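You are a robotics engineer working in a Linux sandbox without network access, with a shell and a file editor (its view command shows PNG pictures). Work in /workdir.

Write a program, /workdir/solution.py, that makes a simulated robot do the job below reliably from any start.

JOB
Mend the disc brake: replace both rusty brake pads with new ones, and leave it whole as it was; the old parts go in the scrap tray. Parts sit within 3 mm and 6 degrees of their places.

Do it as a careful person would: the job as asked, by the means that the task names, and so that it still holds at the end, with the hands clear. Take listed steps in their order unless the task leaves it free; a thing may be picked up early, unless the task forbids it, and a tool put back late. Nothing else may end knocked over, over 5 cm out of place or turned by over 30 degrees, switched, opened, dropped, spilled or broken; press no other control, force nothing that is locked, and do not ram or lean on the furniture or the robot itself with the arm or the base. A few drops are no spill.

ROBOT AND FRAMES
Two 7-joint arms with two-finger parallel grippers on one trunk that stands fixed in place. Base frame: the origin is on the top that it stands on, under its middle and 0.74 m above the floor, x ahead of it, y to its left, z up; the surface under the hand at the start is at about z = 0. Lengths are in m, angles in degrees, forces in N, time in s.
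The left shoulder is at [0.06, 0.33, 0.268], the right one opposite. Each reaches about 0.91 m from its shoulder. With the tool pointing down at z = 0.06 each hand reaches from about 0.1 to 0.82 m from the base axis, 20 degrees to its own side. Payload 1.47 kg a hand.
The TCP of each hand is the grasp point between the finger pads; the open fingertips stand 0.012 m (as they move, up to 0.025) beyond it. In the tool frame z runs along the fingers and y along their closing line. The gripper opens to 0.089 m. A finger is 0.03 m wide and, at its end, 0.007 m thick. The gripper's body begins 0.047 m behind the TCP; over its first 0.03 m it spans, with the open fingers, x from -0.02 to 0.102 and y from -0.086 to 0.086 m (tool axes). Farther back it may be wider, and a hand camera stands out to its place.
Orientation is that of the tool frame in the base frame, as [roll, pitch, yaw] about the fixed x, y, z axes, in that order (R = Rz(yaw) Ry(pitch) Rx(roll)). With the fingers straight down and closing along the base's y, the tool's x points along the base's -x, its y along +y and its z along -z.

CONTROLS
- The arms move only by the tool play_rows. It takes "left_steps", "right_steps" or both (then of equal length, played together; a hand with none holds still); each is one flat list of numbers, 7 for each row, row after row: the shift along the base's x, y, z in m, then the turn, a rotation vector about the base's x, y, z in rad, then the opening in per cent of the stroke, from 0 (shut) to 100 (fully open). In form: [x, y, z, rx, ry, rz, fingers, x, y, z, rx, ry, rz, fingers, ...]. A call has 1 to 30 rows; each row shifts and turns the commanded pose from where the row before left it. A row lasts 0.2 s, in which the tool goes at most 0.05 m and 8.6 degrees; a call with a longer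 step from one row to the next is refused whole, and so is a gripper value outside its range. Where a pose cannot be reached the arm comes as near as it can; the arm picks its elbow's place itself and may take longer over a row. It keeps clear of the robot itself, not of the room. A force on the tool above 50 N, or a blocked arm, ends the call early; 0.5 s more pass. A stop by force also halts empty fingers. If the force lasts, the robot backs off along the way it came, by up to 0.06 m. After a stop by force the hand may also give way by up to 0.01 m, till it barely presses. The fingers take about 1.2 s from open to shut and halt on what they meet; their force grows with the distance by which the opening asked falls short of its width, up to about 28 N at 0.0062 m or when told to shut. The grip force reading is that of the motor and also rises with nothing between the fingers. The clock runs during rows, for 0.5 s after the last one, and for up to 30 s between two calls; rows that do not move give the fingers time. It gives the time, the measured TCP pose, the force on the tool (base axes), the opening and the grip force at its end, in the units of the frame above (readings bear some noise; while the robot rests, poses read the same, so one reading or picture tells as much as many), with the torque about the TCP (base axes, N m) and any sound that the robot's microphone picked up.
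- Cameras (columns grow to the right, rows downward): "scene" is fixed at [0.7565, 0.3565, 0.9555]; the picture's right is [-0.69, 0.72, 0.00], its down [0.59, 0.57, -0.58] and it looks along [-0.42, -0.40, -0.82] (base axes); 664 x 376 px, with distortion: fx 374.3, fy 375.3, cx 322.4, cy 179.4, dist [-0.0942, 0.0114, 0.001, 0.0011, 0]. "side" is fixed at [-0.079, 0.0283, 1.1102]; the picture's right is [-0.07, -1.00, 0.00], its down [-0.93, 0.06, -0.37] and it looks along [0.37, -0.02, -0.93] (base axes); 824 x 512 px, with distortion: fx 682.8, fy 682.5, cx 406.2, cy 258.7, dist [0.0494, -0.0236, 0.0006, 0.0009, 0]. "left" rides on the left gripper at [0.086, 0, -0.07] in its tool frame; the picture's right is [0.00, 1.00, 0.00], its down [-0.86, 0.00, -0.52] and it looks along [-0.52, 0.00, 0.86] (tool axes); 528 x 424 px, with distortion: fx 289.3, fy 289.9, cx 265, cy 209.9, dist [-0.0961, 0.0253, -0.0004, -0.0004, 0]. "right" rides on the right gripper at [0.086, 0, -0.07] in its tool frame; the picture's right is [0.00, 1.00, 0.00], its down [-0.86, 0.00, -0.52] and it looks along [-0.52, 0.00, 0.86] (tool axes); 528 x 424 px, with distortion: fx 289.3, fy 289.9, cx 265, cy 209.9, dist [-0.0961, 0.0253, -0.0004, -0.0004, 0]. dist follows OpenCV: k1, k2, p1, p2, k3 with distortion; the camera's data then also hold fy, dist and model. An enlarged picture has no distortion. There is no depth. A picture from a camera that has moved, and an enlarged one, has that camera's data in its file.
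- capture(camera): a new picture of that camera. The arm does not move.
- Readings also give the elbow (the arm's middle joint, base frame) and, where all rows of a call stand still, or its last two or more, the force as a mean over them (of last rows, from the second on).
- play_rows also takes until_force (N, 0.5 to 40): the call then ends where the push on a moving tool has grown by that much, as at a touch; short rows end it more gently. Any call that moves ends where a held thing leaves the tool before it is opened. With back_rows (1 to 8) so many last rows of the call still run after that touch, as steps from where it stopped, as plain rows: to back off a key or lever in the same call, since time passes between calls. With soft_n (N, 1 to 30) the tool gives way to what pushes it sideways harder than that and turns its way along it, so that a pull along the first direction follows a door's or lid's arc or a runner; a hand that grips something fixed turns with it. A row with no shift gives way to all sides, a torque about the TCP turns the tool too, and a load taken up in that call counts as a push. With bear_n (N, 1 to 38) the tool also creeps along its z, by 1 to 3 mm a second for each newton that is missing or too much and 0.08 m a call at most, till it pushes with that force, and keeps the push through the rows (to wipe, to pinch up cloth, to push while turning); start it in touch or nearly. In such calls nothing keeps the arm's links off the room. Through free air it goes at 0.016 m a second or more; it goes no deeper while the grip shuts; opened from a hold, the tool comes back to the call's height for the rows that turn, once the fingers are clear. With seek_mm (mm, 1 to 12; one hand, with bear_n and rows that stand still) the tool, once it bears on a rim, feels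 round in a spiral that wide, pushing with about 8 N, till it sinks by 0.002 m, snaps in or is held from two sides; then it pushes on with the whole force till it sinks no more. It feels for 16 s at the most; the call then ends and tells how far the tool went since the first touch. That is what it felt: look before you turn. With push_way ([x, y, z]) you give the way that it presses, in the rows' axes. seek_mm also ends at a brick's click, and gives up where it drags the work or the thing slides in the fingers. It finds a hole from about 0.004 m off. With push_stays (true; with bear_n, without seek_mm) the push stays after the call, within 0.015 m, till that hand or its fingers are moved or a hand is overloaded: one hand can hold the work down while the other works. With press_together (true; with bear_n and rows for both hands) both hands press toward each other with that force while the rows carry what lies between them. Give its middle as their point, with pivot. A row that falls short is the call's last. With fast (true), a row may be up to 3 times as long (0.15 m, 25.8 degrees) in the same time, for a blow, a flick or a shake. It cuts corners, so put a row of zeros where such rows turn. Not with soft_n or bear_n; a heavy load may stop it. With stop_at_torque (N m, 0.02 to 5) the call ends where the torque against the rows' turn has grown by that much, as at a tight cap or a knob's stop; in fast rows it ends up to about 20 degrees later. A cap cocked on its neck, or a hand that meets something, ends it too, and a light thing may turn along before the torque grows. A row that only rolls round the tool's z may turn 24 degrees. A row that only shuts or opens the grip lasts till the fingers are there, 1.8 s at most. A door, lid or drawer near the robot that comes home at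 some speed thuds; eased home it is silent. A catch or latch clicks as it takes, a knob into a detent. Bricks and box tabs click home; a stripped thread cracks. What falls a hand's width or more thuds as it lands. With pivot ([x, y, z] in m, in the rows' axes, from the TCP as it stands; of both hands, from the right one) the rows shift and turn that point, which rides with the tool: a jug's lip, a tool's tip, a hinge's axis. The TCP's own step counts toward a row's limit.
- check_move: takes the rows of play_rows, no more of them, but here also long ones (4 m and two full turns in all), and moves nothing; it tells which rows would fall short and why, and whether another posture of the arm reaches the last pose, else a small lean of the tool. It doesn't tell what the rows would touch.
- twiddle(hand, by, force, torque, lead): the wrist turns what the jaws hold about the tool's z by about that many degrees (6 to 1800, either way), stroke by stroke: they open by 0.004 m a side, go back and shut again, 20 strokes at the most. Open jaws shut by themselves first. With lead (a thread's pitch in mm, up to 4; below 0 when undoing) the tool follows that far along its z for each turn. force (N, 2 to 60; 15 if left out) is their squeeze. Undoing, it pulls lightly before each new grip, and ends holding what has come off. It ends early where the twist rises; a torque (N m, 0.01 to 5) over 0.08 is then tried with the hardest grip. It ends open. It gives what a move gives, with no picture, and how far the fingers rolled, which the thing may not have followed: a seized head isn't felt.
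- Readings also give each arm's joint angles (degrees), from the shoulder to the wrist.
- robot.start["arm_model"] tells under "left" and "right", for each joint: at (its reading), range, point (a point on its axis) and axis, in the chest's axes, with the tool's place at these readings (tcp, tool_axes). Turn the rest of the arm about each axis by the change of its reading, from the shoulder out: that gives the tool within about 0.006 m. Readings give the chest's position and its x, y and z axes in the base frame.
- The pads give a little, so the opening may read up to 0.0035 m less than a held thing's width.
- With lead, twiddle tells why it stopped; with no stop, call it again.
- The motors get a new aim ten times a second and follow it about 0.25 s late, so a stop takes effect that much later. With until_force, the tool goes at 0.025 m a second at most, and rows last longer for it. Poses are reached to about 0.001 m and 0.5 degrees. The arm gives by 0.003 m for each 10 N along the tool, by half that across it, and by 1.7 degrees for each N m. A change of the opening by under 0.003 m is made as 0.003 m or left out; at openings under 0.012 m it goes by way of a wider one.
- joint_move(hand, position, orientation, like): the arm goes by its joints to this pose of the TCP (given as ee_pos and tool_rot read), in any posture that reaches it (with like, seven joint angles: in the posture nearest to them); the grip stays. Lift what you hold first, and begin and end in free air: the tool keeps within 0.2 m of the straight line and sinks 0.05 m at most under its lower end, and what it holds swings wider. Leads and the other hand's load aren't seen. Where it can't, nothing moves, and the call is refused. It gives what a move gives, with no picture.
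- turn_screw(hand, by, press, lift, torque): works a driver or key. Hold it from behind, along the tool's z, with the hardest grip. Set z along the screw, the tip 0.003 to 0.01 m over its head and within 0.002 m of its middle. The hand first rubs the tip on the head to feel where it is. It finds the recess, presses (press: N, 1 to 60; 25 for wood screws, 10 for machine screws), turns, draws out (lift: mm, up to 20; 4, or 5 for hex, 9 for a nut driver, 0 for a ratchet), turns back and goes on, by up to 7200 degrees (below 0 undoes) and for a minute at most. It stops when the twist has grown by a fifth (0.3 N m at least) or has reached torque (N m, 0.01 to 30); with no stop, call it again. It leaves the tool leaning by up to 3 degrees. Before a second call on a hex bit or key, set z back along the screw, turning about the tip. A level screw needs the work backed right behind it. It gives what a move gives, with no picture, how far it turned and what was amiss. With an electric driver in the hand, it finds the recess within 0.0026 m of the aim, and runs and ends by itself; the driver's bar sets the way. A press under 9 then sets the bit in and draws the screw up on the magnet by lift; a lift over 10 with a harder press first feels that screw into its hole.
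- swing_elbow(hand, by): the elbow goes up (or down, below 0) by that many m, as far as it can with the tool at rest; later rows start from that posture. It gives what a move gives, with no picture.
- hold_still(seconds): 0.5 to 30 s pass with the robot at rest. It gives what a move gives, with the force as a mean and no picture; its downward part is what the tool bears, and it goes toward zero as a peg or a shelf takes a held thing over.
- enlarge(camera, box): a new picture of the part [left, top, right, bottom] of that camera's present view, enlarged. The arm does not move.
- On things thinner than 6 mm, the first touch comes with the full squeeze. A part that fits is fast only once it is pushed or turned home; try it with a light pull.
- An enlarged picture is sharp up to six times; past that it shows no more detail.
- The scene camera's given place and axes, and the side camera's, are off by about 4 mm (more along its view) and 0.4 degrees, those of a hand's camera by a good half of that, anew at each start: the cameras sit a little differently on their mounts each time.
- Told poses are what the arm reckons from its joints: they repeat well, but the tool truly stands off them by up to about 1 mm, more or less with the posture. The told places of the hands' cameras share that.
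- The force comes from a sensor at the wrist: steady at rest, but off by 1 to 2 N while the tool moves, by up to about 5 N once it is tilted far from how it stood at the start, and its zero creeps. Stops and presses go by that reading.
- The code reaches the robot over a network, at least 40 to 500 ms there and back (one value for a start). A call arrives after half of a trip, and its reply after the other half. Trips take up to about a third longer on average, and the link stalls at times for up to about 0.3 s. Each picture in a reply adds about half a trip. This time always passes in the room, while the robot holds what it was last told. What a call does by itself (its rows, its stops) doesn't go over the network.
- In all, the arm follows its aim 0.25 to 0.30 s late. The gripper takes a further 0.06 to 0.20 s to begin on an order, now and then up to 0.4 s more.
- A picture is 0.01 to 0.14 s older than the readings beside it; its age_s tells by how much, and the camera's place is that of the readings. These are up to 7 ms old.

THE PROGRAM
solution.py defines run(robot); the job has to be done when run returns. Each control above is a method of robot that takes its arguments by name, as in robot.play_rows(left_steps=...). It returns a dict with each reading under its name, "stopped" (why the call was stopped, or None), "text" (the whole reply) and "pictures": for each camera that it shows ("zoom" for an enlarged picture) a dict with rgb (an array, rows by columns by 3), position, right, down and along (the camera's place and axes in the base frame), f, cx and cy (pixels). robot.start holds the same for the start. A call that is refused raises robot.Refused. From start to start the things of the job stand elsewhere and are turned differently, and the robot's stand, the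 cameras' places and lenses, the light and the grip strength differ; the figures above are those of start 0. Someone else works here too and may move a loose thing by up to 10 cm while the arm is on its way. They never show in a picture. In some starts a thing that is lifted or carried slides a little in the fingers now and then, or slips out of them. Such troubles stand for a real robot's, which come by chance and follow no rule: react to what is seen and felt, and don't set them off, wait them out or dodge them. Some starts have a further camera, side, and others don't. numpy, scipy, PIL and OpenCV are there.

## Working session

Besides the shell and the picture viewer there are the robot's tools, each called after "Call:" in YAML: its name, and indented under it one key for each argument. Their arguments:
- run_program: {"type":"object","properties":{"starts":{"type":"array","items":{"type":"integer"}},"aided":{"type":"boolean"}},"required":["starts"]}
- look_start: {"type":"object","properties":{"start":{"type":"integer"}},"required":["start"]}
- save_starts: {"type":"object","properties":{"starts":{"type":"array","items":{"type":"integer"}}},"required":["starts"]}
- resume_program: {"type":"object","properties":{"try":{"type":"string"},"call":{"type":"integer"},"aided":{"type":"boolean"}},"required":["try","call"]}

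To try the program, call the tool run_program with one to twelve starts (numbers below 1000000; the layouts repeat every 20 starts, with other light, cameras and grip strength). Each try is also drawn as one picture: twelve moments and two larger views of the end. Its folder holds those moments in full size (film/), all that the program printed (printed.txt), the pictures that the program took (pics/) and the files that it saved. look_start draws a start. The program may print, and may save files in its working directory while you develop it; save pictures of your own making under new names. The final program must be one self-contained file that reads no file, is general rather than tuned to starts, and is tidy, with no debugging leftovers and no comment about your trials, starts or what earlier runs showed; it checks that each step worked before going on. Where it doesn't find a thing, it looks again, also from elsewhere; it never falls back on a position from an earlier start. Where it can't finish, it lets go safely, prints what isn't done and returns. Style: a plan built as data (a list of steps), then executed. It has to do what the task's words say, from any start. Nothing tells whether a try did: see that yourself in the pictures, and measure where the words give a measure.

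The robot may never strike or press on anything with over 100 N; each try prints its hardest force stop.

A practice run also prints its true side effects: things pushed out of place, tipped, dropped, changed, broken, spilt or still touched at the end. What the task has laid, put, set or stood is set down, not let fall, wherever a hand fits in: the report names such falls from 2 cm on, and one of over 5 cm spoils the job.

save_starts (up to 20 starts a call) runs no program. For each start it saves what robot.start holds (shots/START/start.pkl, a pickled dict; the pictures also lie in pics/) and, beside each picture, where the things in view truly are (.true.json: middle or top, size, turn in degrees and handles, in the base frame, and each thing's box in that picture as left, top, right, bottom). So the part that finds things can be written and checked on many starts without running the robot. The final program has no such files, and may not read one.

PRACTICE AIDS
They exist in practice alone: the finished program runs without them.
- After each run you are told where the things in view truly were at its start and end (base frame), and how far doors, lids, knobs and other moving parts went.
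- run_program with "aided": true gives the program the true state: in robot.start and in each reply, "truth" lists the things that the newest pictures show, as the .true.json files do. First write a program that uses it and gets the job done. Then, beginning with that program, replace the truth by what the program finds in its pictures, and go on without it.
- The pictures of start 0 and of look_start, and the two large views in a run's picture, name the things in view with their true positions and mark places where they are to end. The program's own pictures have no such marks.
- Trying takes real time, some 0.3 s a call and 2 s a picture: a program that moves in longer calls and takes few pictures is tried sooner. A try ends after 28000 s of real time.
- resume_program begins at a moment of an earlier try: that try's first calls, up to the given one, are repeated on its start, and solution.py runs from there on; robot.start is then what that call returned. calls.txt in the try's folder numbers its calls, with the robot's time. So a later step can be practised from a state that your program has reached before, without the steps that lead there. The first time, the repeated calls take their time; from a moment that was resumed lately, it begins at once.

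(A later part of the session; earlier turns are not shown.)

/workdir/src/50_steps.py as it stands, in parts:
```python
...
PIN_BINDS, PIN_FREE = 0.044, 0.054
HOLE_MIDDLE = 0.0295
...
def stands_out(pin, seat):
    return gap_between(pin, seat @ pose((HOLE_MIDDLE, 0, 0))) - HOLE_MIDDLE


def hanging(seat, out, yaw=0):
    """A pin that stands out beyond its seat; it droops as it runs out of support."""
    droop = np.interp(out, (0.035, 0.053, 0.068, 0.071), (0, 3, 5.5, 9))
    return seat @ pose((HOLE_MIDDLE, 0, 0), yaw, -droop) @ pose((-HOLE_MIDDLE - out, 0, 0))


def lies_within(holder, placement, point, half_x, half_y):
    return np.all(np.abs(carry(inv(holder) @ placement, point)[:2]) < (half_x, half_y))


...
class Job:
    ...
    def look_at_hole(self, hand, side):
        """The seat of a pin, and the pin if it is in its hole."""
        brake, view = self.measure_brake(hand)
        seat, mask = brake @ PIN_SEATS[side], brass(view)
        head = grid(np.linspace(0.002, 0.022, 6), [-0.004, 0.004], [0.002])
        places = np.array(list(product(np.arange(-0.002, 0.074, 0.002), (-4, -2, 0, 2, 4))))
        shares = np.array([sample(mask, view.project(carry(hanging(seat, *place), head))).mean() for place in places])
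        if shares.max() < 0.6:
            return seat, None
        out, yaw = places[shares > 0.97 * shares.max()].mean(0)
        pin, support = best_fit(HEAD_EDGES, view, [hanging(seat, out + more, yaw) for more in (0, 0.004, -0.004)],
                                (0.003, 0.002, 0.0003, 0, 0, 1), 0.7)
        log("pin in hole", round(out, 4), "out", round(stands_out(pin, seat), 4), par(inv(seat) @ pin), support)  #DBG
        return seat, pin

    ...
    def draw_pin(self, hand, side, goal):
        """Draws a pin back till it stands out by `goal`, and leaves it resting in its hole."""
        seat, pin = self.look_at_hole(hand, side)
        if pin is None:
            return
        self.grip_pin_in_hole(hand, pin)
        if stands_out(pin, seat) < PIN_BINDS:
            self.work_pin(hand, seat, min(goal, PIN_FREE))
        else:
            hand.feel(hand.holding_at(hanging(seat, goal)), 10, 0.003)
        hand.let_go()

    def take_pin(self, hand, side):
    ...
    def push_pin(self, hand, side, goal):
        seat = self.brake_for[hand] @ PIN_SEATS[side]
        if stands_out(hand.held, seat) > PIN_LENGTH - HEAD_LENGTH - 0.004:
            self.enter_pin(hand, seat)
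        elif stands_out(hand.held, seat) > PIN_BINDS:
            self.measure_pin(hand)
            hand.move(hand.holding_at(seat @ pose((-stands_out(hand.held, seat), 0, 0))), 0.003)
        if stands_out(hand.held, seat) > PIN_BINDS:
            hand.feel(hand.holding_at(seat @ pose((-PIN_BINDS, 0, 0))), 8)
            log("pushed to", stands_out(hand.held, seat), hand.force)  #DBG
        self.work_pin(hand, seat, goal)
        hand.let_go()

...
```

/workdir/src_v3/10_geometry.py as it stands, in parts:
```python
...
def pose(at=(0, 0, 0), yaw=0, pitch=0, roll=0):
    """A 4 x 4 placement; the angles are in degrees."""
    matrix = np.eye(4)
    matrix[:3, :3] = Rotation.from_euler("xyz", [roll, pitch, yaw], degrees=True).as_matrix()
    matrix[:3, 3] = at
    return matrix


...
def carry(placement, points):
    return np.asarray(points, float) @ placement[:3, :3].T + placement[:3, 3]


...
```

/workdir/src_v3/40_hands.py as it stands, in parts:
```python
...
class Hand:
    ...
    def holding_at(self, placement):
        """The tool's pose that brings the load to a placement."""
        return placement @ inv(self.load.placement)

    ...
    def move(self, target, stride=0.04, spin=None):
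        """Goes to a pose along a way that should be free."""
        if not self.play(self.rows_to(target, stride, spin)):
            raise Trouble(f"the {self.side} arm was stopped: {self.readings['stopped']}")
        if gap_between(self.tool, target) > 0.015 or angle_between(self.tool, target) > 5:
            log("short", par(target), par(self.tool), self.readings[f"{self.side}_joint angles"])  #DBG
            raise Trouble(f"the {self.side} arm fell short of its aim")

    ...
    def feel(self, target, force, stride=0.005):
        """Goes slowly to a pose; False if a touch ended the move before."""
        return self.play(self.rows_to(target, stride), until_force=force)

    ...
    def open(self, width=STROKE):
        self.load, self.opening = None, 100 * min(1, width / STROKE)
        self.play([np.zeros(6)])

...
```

Call:
run_program:
  starts: [16,17,6,0]
  aided: true

```text
start 16: the program ran to its end; ended at 185 s after 147 calls; force stops 0; side effects: none; picture: runs/023_start16/film.png
truly, at the start (base frame, m): new brake pad middle [0.236, 0.216, 0.067], turned -119.0 degrees; new brake pad middle [0.294, 0.183, 0.067], turned 61.0 degrees; retaining pin middle [0.278, -0.047, 0.15], turned -90.0 degrees; retaining pin middle [0.278, -0.103, 0.15], turned -90.0 degrees; rusty brake pad middle [0.272, -0.075, 0.153], turned -90.0 degrees; rusty brake pad middle [0.308, -0.075, 0.153], turned 90.0 degrees; scrap tray inside top [0.427, -0.338, 0.004], turned -99.0 degrees; leaflet middle [0.501, 0.243, 0.133], turned -82.0 degrees; scrap tray middle [0.427, -0.338, 0.023], turned -99.0 degrees; pad holder middle [0.259, 0.203, 0.014], turned -119.0 degrees
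truly, at the end (base frame, m): new brake pad middle [0.236, 0.216, 0.067], turned -119.0 degrees; new brake pad middle [0.294, 0.183, 0.067], turned 61.0 degrees; retaining pin middle [0.278, -0.047, 0.15], turned -90.0 degrees; retaining pin middle [0.22, -0.103, 0.148], turned -90.0 degrees; rusty brake pad middle [0.272, -0.075, 0.153], turned -90.0 degrees; rusty brake pad middle [0.308, -0.075, 0.153], turned 90.0 degrees; scrap tray inside top [0.427, -0.338, 0.004], turned -99.0 degrees; pad holder middle [0.259, 0.203, 0.014], turned -119.0 degrees; pin dish middle [0.17, -0.34, 0.006], turned -90.0 degrees; scrap tray middle [0.427, -0.338, 0.023], turned -99.0 degrees
Not done: park the right pin; loosen the left pin; free the left pin; park the left pin; scrap the near rusty pad; scrap the far rusty pad; clear the right hand; fit the first new pad; fit the second new pad; clear the left hand; start the left pin; advance the left pin; press the left pin home; start the right pin; advance the right pin; press the right pin home; clear the right hand

start 17: the program ran to its end; ended at 237 s after 145 calls; force stops 0; side effects: none; picture: runs/023_start17/film.png
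truly, at the start (base frame, m): new brake pad middle [0.177, 0.226, 0.067], turned -107.0 degrees; new brake pad middle [0.241, 0.207, 0.067], turned 73.0 degrees; retaining pin middle [0.328, 0.053, 0.15], turned -90.0 degrees; retaining pin middle [0.328, -0.003, 0.15], turned -90.0 degrees; rusty brake pad middle [0.322, 0.025, 0.153], turned -90.0 degrees; rusty brake pad middle [0.358, 0.025, 0.153], turned 90.0 degrees; scrap tray inside top [0.397, -0.289, 0.004], turned -112.0 degrees; scrap tray middle [0.397, -0.289, 0.023], turned -112.0 degrees; pin dish middle [0.22, -0.24, 0.006], turned -90.0 degrees; leaflet middle [0.599, 0.271, 0.133], turned -95.0 degrees; pad holder middle [0.202, 0.219, 0.014], turned -107.0 degrees; brake fluid bottle middle [0.66, -0.295, 0.109], turned -98.0 degrees
truly, at the end (base frame, m): new brake pad middle [0.177, 0.226, 0.067], turned -107.0 degrees; new brake pad middle [0.241, 0.207, 0.067], turned 73.0 degrees; retaining pin middle [0.328, 0.053, 0.15], turned -90.0 degrees; retaining pin middle [0.27, -0.003, 0.148], turned -89.0 degrees; rusty brake pad middle [0.322, 0.025, 0.153], turned -90.0 degrees; rusty brake pad middle [0.358, 0.025, 0.153], turned 90.0 degrees; scrap tray inside top [0.397, -0.289, 0.004], turned -112.0 degrees; pad holder middle [0.202, 0.219, 0.014], turned -107.0 degrees; pin dish middle [0.22, -0.24, 0.006], turned -90.0 degrees; scrap tray middle [0.397, -0.289, 0.023], turned -112.0 degrees; leaflet middle [0.599, 0.271, 0.133], turned -95.0 degrees
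Not done: park the right pin; loosen the left pin; free the left pin; park the left pin; scrap the near rusty pad; scrap the far rusty pad; clear the right hand; fit the first new pad; fit the second new pad; clear the left hand; start the left pin; advance the left pin; press the left pin home; start the right pin; advance the right pin; press the right pin home; clear the right hand

start 6: the program ran to its end; ended at 212 s after 148 calls; force stops 0; side effects: none; picture: runs/023_start6/film.png
truly, at the start (base frame, m): new brake pad middle [0.174, 0.239, 0.067], turned -75.0 degrees; new brake pad middle [0.238, 0.256, 0.067], turned 105.0 degrees; retaining pin middle [0.328, 0.003, 0.15], turned -90.0 degrees; retaining pin middle [0.328, -0.053, 0.15], turned -90.0 degrees; rusty brake pad middle [0.322, -0.025, 0.153], turned -90.0 degrees; rusty brake pad middle [0.358, -0.025, 0.153], turned 90.0 degrees; scrap tray inside top [0.438, -0.355, 0.004], turned -74.0 degrees; leaflet middle [0.563, 0.306, 0.133], turned -78.0 degrees; pad holder middle [0.199, 0.246, 0.014], turned -75.0 degrees
truly, at the end (base frame, m): new brake pad middle [0.174, 0.239, 0.067], turned -75.0 degrees; new brake pad middle [0.238, 0.256, 0.067], turned 105.0 degrees; retaining pin middle [0.328, 0.003, 0.15], turned -90.0 degrees; retaining pin middle [0.267, -0.054, 0.148], turned -89.0 degrees; rusty brake pad middle [0.322, -0.025, 0.153], turned -90.0 degrees; rusty brake pad middle [0.358, -0.025, 0.153], turned 90.0 degrees; scrap tray inside top [0.438, -0.355, 0.004], turned -74.0 degrees; pin dish middle [0.22, -0.29, 0.006], turned -90.0 degrees; pad holder middle [0.199, 0.246, 0.014], turned -75.0 degrees
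Not done: park the right pin; loosen the left pin; free the left pin; park the left pin; scrap the near rusty pad; scrap the far rusty pad; clear the right hand; fit the first new pad; fit the second new pad; clear the left hand; start the left pin; advance the left pin; press the left pin home; start the right pin; advance the right pin; press the right pin home; clear the right hand

start 0: the program ran to its end; ended at 267 s after 227 calls; force stops 0; side effects: none; picture: runs/023_start0/film.png
truly, at the start (base frame, m): new brake pad middle [0.278, 0.202, 0.067], turned -108.0 degrees; new brake pad middle [0.341, 0.181, 0.067], turned 72.0 degrees; retaining pin middle [0.378, -0.047, 0.15], turned -90.0 degrees; retaining pin middle [0.378, -0.103, 0.15], turned -90.0 degrees; rusty brake pad middle [0.372, -0.075, 0.153], turned -90.0 degrees; rusty brake pad middle [0.408, -0.075, 0.153], turned 90.0 degrees; scrap tray inside top [0.436, -0.372, 0.004], turned -95.0 degrees; pin dish middle [0.27, -0.34, 0.006], turned -90.0 degrees; scrap tray middle [0.436, -0.372, 0.023], turned -95.0 degrees; leaflet middle [0.61, 0.217, 0.133], turned -74.0 degrees
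truly, at the end (base frame, m): new brake pad middle [0.278, 0.202, 0.067], turned -108.0 degrees; new brake pad middle [0.341, 0.181, 0.067], turned 72.0 degrees; retaining pin middle [0.32, -0.048, 0.148], turned -88.0 degrees; retaining pin middle [0.31, -0.104, 0.145], turned -91.0 degrees; rusty brake pad middle [0.372, -0.075, 0.153], turned -90.0 degrees; rusty brake pad middle [0.408, -0.075, 0.153], turned 90.0 degrees; scrap tray inside top [0.436, -0.372, 0.004], turned -95.0 degrees; pad holder middle [0.303, 0.193, 0.014], turned -108.0 degrees; pin dish middle [0.27, -0.34, 0.006], turned -90.0 degrees; scrap tray middle [0.436, -0.372, 0.023], turned -95.0 degrees; leaflet middle [0.61, 0.217, 0.133], turned -74.0 degrees
Not done: park the left pin; scrap the near rusty pad; scrap the far rusty pad; clear the right hand; fit the first new pad; fit the second new pad; clear the left hand; start the left pin; advance the left pin; press the left pin home; start the right pin; advance the right pin; press the right pin home; clear the right hand
```

```bash
cd /workdir && grep -v "   find\|brake right" runs/023_start16/log.txt | cut -c1-200; grep -v "   find\|brake right" runs/023_start0/log.txt | cut -c1-200; ls runs/023_start16/*.pkl | tr '\n' ' '
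```

```text
[0 0s] == look round on the left
[3 2s] calibration left [ 4.3615 -2.1569 -0.8638] 0.8827160493827161
[4 2s] == clear the left hand
[5 5s] == look round on the right
[8 7s] calibration right [ 1.9356 -1.6301 -2.2423] 1.0
[9 7s] == loosen the right pin
[11 11s] pin in hole -0.0006 out -0.0008 [ 0.8 -0.  -0.1  0.   0.   0.3] 1.0
[30 42s] worked 10 out 0.0293 mm/stroke [1.5 4.  4. ] [15.6  1.1  0. ]
[35 48s] pin in hole 0.0268 out 0.0271 [-27.1   0.5  -0.1   0.    0.   -0.4] 0.953125
[35 48s] == free the right pin
[37 49s] pin in hole 0.0268 out 0.027 [-27.    0.5  -0.1   0.    0.   -0.5] 0.953125
[52 72s] worked 7 out 0.0542 mm/stroke [2.1 7.7] [-0.9  0.5  0.5]
[57 77s] pin in hole 0.053 out 0.0534 [-53.2   0.9  -4.5   0.   -3.   -1. ] 0.953125
[57 77s] == park the right pin
[59 78s] pin in hole 0.053 out 0.0532 [-53.1   0.7  -4.5  -0.   -3.   -1. ] 0.984375
[70 93s]    STOP stopped in row 3 (right hand): the force on the tool changed by as much as was asked; the commanded pose now l [([0.1754, -0.1024, 0.159], [-0.8, 1.6, 0.6], 0.0136)]
[75 98s] pin in hole 0.053 out 0.0529 [-52.7   1.1  -4.5   0.   -3.   -1.3] 0.96875
[75 98s] == park the right pin
[77 100s] pin in hole 0.053 out 0.053 [-52.9   0.9  -4.5   0.   -3.   -1.1] 0.984375
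[88 114s]    STOP stopped in row 3 (right hand): the force on the tool changed by as much as was asked; the commanded pose now l [([0.1748, -0.1027, 0.1583], [-1.0, 1.6, 0.1], 0.0133)]
[93 120s] pin in hole 0.053 out 0.054 [-53.9   0.9  -4.5  -0.   -3.   -1. ] 0.984375
[93 120s] == park the right pin
[95 121s] pin in hole 0.053 out 0.0541 [-53.9   1.   -4.5   0.   -3.   -1.1] 0.984375
[106 136s]    STOP stopped in row 3 (right hand): the force on the tool changed by as much as was asked; the commanded pose now l [([0.173, -0.1029, 0.1579], [-1.1, 1.5, 0.9], 0.0136)]
[111 141s] pin in hole 0.0536 out 0.0544 [-54.2   0.5  -4.7  -0.   -3.1  -0.8] 0.96875
[111 141s] == park the right pin
[113 142s] pin in hole 0.053 out 0.0542 [-54.1   0.7  -4.6  -0.   -3.   -0.9] 0.984375
[124 157s]    STOP stopped in row 3 (right hand): the force on the tool changed by as much as was asked; the commanded pose now l [([0.1733, -0.1032, 0.1578], [-1.2, 2.1, 1.6], 0.0133)]
[129 163s] pin in hole 0.055 out 0.0555 [-55.4   0.8  -5.1   0.   -3.3  -1. ] 0.96875
[129 163s] == park the right pin
[131 164s] pin in hole 0.055 out 0.0555 [-55.3   1.   -5.1   0.   -3.3  -1.1] 0.96875
[142 179s]    STOP stopped in row 3 (right hand): the force on the tool changed by as much as was asked; the commanded pose now l [([0.1718, -0.1022, 0.1583], [-1.4, 0.6, 1.1], 0.0133)]
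[147 184s] pin in hole 0.057 out 0.0573 [-57.1   1.4  -5.6   0.   -3.7  -1.2] 1.0
Not done: park the right pin; loosen the left pin; free the left pin; park the left pin; scrap the near rusty pad; scrap the far rusty pad; clear the right hand; fit the first new pad; fit the second 
[0 0s] == look round on the left
[3 2s] calibration left [ 0.0802  2.9058 -2.6893] 0.9320987654320988
[4 2s] == clear the left hand
[5 5s] == look round on the right
[8 7s] calibration right [-2.1888 -0.9019 -0.6619] 0.9382716049382716
[9 7s] == loosen the right pin
[11 10s] pin in hole -0.0006 out -0.0011 [ 1.1 -0.1 -0.1  0.   0.   0.2] 0.96875
[28 35s] worked 8 out 0.0302 mm/stroke [2.8 6. ] [8.1 1.1 0.6]
[33 40s] pin in hole 0.0294 out 0.0292 [-29.2  -0.1  -0.1   0.    0.   -0.3] 0.921875
[33 40s] == free the right pin
[35 41s] pin in hole 0.0294 out 0.0291 [-29.1  -0.3  -0.1   0.    0.    0.3] 0.9375
[48 60s] worked 6 out 0.0558 mm/stroke [3.9 6.6] [0.4 0.2 0.3]
[53 64s] pin in hole 0.0544 out 0.0549 [-54.7   1.1  -4.8  -0.   -3.2  -0.8] 0.734375
[53 64s] == park the right pin
[55 66s] pin in hole 0.0544 out 0.0548 [-54.6   1.   -4.9   0.   -3.2  -0.8] 0.8125
[66 80s]    STOP stopped in row 5 (right hand): the force on the tool changed by as much as was asked; the commanded pose now l [([0.2686, -0.1023, 0.1572], [-0.3, -0.4, 1.1], 0.0131)]
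[72 86s] pin in hole 0.059 out 0.0602 [-60.    1.2  -6.3   0.   -4.   -1.3] 0.9516129032258065
[72 86s] == park the right pin
[74 87s] pin in hole 0.0593 out 0.0602 [-60.    0.9  -6.4   0.   -4.1  -0.8] 1.0
[90 105s] pin in hole 0.067 out 0.0676 [-67.1  -0.4  -9.1   0.   -5.3  -0.1] 0.9354838709677419
[90 105s] == loosen the left pin
[92 106s] pin in hole -0.0013 out -0.0011 [ 1.1  0.1 -0.1  0.   0.  -1.1] 1.0
[111 134s] worked 11 out 0.0287 mm/stroke [1.5 2.8 4.1] [10. -1. -1.]
[116 139s] pin in hole 0.0257 out 0.0256 [-25.6   0.4  -0.1   0.    0.   -0.5] 0.859375
[116 139s] == free the left pin
[118 140s] pin in hole 0.0252 out 0.0254 [-25.4   0.5  -0.1   0.    0.   -0.5] 0.84375
[135 163s] worked 8 out 0.0541 mm/stroke [1.8 4.2] [0.3 0.1 0.4]
[140 169s] pin in hole 0.052 out 0.0529 [-52.8   0.2  -4.2   0.   -2.8  -0.2] 0.96875
[140 169s] == park the left pin
[142 170s] pin in hole 0.052 out 0.0529 [-52.8   0.2  -4.2   0.   -2.8  -0.2] 0.96875
[152 183s]    STOP stopped in row 4 (right hand): the force on the tool changed by as much as was asked; the commanded pose now l [([0.2763, -0.0474, 0.1593], [-0.3, -0.2, 0.1], 0.0131)]
[157 188s] pin in hole 0.052 out 0.0527 [-52.5  -1.3  -4.2   0.   -2.8   0.9] 0.828125
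[157 188s] == park the left pin
[159 189s] pin in hole 0.052 out 0.0526 [-52.5  -1.3  -4.2   0.   -2.8   0.8] 0.8125
[170 203s]    STOP stopped in row 3 (right hand): the force on the tool changed by as much as was asked; the commanded pose now l [([0.2765, -0.0486, 0.1591], [-0.5, -0.6, 0.3], 0.0131)]
[175 208s] pin in hole 0.0524 out 0.0529 [-52.7  -1.9  -4.3   0.   -2.9   1. ] 0.96875
[175 208s] == park the left pin
[177 209s] pin in hole 0.052 out 0.0527 [-52.5  -1.5  -4.2   0.   -2.8   0.4] 0.90625
[186 221s]    STOP stopped in row 5 (right hand): the force on the tool changed by as much as was asked; the commanded pose now l [([0.271, -0.0479, 0.1579], [-0.8, 0.1, 0.1], 0.0131)]
[191 226s] pin in hole 0.056 out 0.0565 [-56.3  -1.1  -5.4   0.   -3.5   0.7] 0.984375
[191 226s] == park the left pin
[193 228s] pin in hole 0.0556 out 0.0564 [-56.2  -0.8  -5.3   0.   -3.4   0.4] 0.984375
[204 241s]    STOP stopped in row 4 (right hand): the force on the tool changed by as much as was asked; the commanded pose now l [([0.2724, -0.0485, 0.1575], [-0.4, 0.9, -0.4], 0.0131)]
[209 247s] pin in hole 0.0556 out 0.0564 [-56.2  -1.6  -5.3   0.   -3.4   0.9] 0.96875
[209 247s] == park the left pin
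[211 248s] pin in hole 0.0556 out 0.0564 [-56.2  -1.8  -5.3   0.   -3.4   1.1] 0.984375
[222 262s]    STOP stopped in row 4 (right hand): the force on the tool changed by as much as was asked; the commanded pose now l [([0.2714, -0.0493, 0.1574], [-0.6, 0.4, -0.1], 0.0137)]
[227 267s] pin in hole 0.057 out 0.0576 [-57.4  -2.7  -5.7   0.   -3.7   1.7] 0.9375
Not done: park the left pin; scrap the near rusty pad; scrap the far rusty pad; clear the right hand; fit the first new pad; fit the second new pad; clear the left hand; start the left pin; advance th
runs/023_start16/p003.pkl runs/023_start16/p004.pkl runs/023_start16/p008.pkl runs/023_start16/p009.pkl runs/023_start16/p011.pkl runs/023_start16/p035.pkl runs/023_start16/p037.pkl runs/023_start16/p057.pkl runs/023_start16/p059.pkl runs/023_start16/p075.pkl runs/023_start16/p077.pkl runs/023_start16/p093.pkl runs/023_start16/p095.pkl runs/023_start16/p111.pkl runs/023_start16/p113.pkl runs/023_start16/p129.pkl runs/023_start16/p131.pkl runs/023_start16/p147.pkl runs/023_start16/state000.pkl runs/023_start16/state004.pkl runs/023_start16/state005.pkl runs/023_start16/state009.pkl runs/023_start16/state035.pkl runs/023_start16/state057.pkl runs/023_start16/state075.pkl runs/023_start16/state093.pkl runs/023_start16/state111.pkl runs/023_start16/state129.pkl 
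```

```bash
cd /workdir && cat > ed.py <<'E'
def sub(f,a,b):
    s=open(f).read(); assert s.count(a)==1,(f,a,s.count(a)); open(f,'w').write(s.replace(a,b))
def cut(f,a,b,new=''):
    s=open(f).read(); i=s.index(a); j=s.index(b,i); open(f,'w').write(s[:i]+new+s[j:])
G='src/10_geometry.py'; N='src/20_engine.py'; R='src/25_search.py'; M='src/30_models.py'
T='src/35_things.py'; H='src/40_hands.py'; S='src/50_steps.py'; P='src/60_plan.py'
E
python3 - <<'E'
from ed import *
cut(S,'def hanging','def lies_within','''def pin_at(seat, out, droop=0, yaw=0):
    """A pin that stands out beyond its seat, pivoted in its hole."""
    return seat @ pose((HOLE_MIDDLE, 0, 0), yaw, -droop) @ pose((-HOLE_MIDDLE - out, 0, 0))


def resting(seat, out, yaw):
    """A pin left alone in its hole; it droops as it runs out of support."""
    return pin_at(seat, out, np.interp(out, (0.035, 0.053, 0.068, 0.071), (0, 2.7, 5.3, 9)), yaw)


''')
sub(S,'carry(hanging(seat, *place), head)','carry(resting(seat, *place), head)')
sub(S,'[hanging(seat, out + more, yaw)','[resting(seat, out + more, yaw)')
sub(S,'''        else:
            hand.feel(hand.holding_at(hanging(seat, goal)), 10, 0.003)
''','''        elif hand.feel(hand.holding_at(pin_at(seat, goal)), 10, 0.003):
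            hand.move(hand.holding_at(pin_at(seat, goal, droop=4)), 0.002)
''')
sub(S,'hand.move(hand.holding_at(seat @ pose((-stands_out(hand.held, seat), 0, 0))), 0.003)','hand.move(hand.holding_at(pin_at(seat, stands_out(hand.held, seat))), 0.003)')
sub(S,'hand.feel(hand.holding_at(seat @ pose((-PIN_BINDS, 0, 0))), 8)','hand.feel(hand.holding_at(pin_at(seat, PIN_BINDS)), 8)')
E
python3 build.py
```

```text
1428 lines
```

Call:
run_program:
  starts: [16,17,6,0]
  aided: true

```text
start 16: the program ran to its end; ended at 550 s after 396 calls; force stops 0; side effects: none; picture: runs/024_start16/film.png
truly, at the start (base frame, m): new brake pad middle [0.236, 0.216, 0.067], turned -119.0 degrees; new brake pad middle [0.294, 0.183, 0.067], turned 61.0 degrees; retaining pin middle [0.278, -0.047, 0.15], turned -90.0 degrees; retaining pin middle [0.278, -0.103, 0.15], turned -90.0 degrees; rusty brake pad middle [0.272, -0.075, 0.153], turned -90.0 degrees; rusty brake pad middle [0.308, -0.075, 0.153], turned 90.0 degrees; scrap tray inside top [0.427, -0.338, 0.004], turned -99.0 degrees; leaflet middle [0.501, 0.243, 0.133], turned -82.0 degrees; scrap tray middle [0.427, -0.338, 0.023], turned -99.0 degrees; pad holder middle [0.259, 0.203, 0.014], turned -119.0 degrees
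truly, at the end (base frame, m): new brake pad middle [0.309, -0.076, 0.153], turned 90.0 degrees; new brake pad middle [0.272, -0.076, 0.153], turned -90.0 degrees; retaining pin middle [0.278, -0.047, 0.15], turned -90.0 degrees; retaining pin middle [0.278, -0.103, 0.15], turned -90.0 degrees; rusty brake pad middle [0.42, -0.364, 0.012], turned 171.0 degrees; rusty brake pad middle [0.43, -0.307, 0.026], turned -9.0 degrees; scrap tray inside top [0.427, -0.338, 0.004], turned -99.0 degrees; pin dish middle [0.17, -0.34, 0.006], turned -90.0 degrees
Done.

start 17: the program ran to its end; ended at 714 s after 408 calls; force stops 0; side effects: none; picture: runs/024_start17/film.png
truly, at the start (base frame, m): new brake pad middle [0.177, 0.226, 0.067], turned -107.0 degrees; new brake pad middle [0.241, 0.207, 0.067], turned 73.0 degrees; retaining pin middle [0.328, 0.053, 0.15], turned -90.0 degrees; retaining pin middle [0.328, -0.003, 0.15], turned -90.0 degrees; rusty brake pad middle [0.322, 0.025, 0.153], turned -90.0 degrees; rusty brake pad middle [0.358, 0.025, 0.153], turned 90.0 degrees; scrap tray inside top [0.397, -0.289, 0.004], turned -112.0 degrees; scrap tray middle [0.397, -0.289, 0.023], turned -112.0 degrees; pin dish middle [0.22, -0.24, 0.006], turned -90.0 degrees; leaflet middle [0.599, 0.271, 0.133], turned -95.0 degrees; pad holder middle [0.202, 0.219, 0.014], turned -107.0 degrees; brake fluid bottle middle [0.66, -0.295, 0.109], turned -98.0 degrees
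truly, at the end (base frame, m): new brake pad middle [0.358, 0.024, 0.153], turned 90.0 degrees; new brake pad middle [0.322, 0.025, 0.153], turned -90.0 degrees; retaining pin middle [0.328, 0.053, 0.15], turned -89.0 degrees; retaining pin middle [0.328, -0.003, 0.15], turned -90.0 degrees; rusty brake pad middle [0.386, -0.315, 0.012], turned 158.0 degrees; rusty brake pad middle [0.408, -0.259, 0.025], turned -22.0 degrees; scrap tray inside top [0.397, -0.289, 0.004], turned -112.0 degrees
Done.

start 6: the program ran to its end; ended at 624 s after 400 calls; force stops 0; side effects: none; picture: runs/024_start6/film.png
truly, at the start (base frame, m): new brake pad middle [0.174, 0.239, 0.067], turned -75.0 degrees; new brake pad middle [0.238, 0.256, 0.067], turned 105.0 degrees; retaining pin middle [0.328, 0.003, 0.15], turned -90.0 degrees; retaining pin middle [0.328, -0.053, 0.15], turned -90.0 degrees; rusty brake pad middle [0.322, -0.025, 0.153], turned -90.0 degrees; rusty brake pad middle [0.358, -0.025, 0.153], turned 90.0 degrees; scrap tray inside top [0.438, -0.355, 0.004], turned -74.0 degrees; leaflet middle [0.563, 0.306, 0.133], turned -78.0 degrees; pad holder middle [0.199, 0.246, 0.014], turned -75.0 degrees
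truly, at the end (base frame, m): new brake pad middle [0.359, -0.025, 0.153], turned 90.0 degrees; new brake pad middle [0.322, -0.026, 0.153], turned -90.0 degrees; retaining pin middle [0.328, 0.003, 0.15], turned -90.0 degrees; retaining pin middle [0.328, -0.053, 0.15], turned -90.0 degrees; rusty brake pad middle [0.445, -0.382, 0.012], turned -164.0 degrees; rusty brake pad middle [0.428, -0.325, 0.025], turned 16.0 degrees; scrap tray inside top [0.438, -0.355, 0.004], turned -74.0 degrees
Done.

start 0: the program ran to its end; ended at 504 s after 380 calls; force stops 0; side effects: none; picture: runs/024_start0/film.png
truly, at the start (base frame, m): new brake pad middle [0.278, 0.202, 0.067], turned -108.0 degrees; new brake pad middle [0.341, 0.181, 0.067], turned 72.0 degrees; retaining pin middle [0.378, -0.047, 0.15], turned -90.0 degrees; retaining pin middle [0.378, -0.103, 0.15], turned -90.0 degrees; rusty brake pad middle [0.372, -0.075, 0.153], turned -90.0 degrees; rusty brake pad middle [0.408, -0.075, 0.153], turned 90.0 degrees; scrap tray inside top [0.436, -0.372, 0.004], turned -95.0 degrees; pin dish middle [0.27, -0.34, 0.006], turned -90.0 degrees; scrap tray middle [0.436, -0.372, 0.023], turned -95.0 degrees; leaflet middle [0.61, 0.217, 0.133], turned -74.0 degrees
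truly, at the end (base frame, m): new brake pad middle [0.408, -0.075, 0.153], turned 90.0 degrees; new brake pad middle [0.372, -0.075, 0.153], turned -90.0 degrees; retaining pin middle [0.378, -0.047, 0.15], turned -90.0 degrees; retaining pin middle [0.378, -0.103, 0.15], turned -90.0 degrees; rusty brake pad middle [0.435, -0.397, 0.012], turned 176.0 degrees; rusty brake pad middle [0.439, -0.341, 0.026], turned -5.0 degrees; scrap tray inside top [0.436, -0.372, 0.004], turned -95.0 degrees; pin dish middle [0.27, -0.34, 0.006], turned -90.0 degrees; scrap tray middle [0.436, -0.372, 0.023], turned -95.0 degrees
Done.
```

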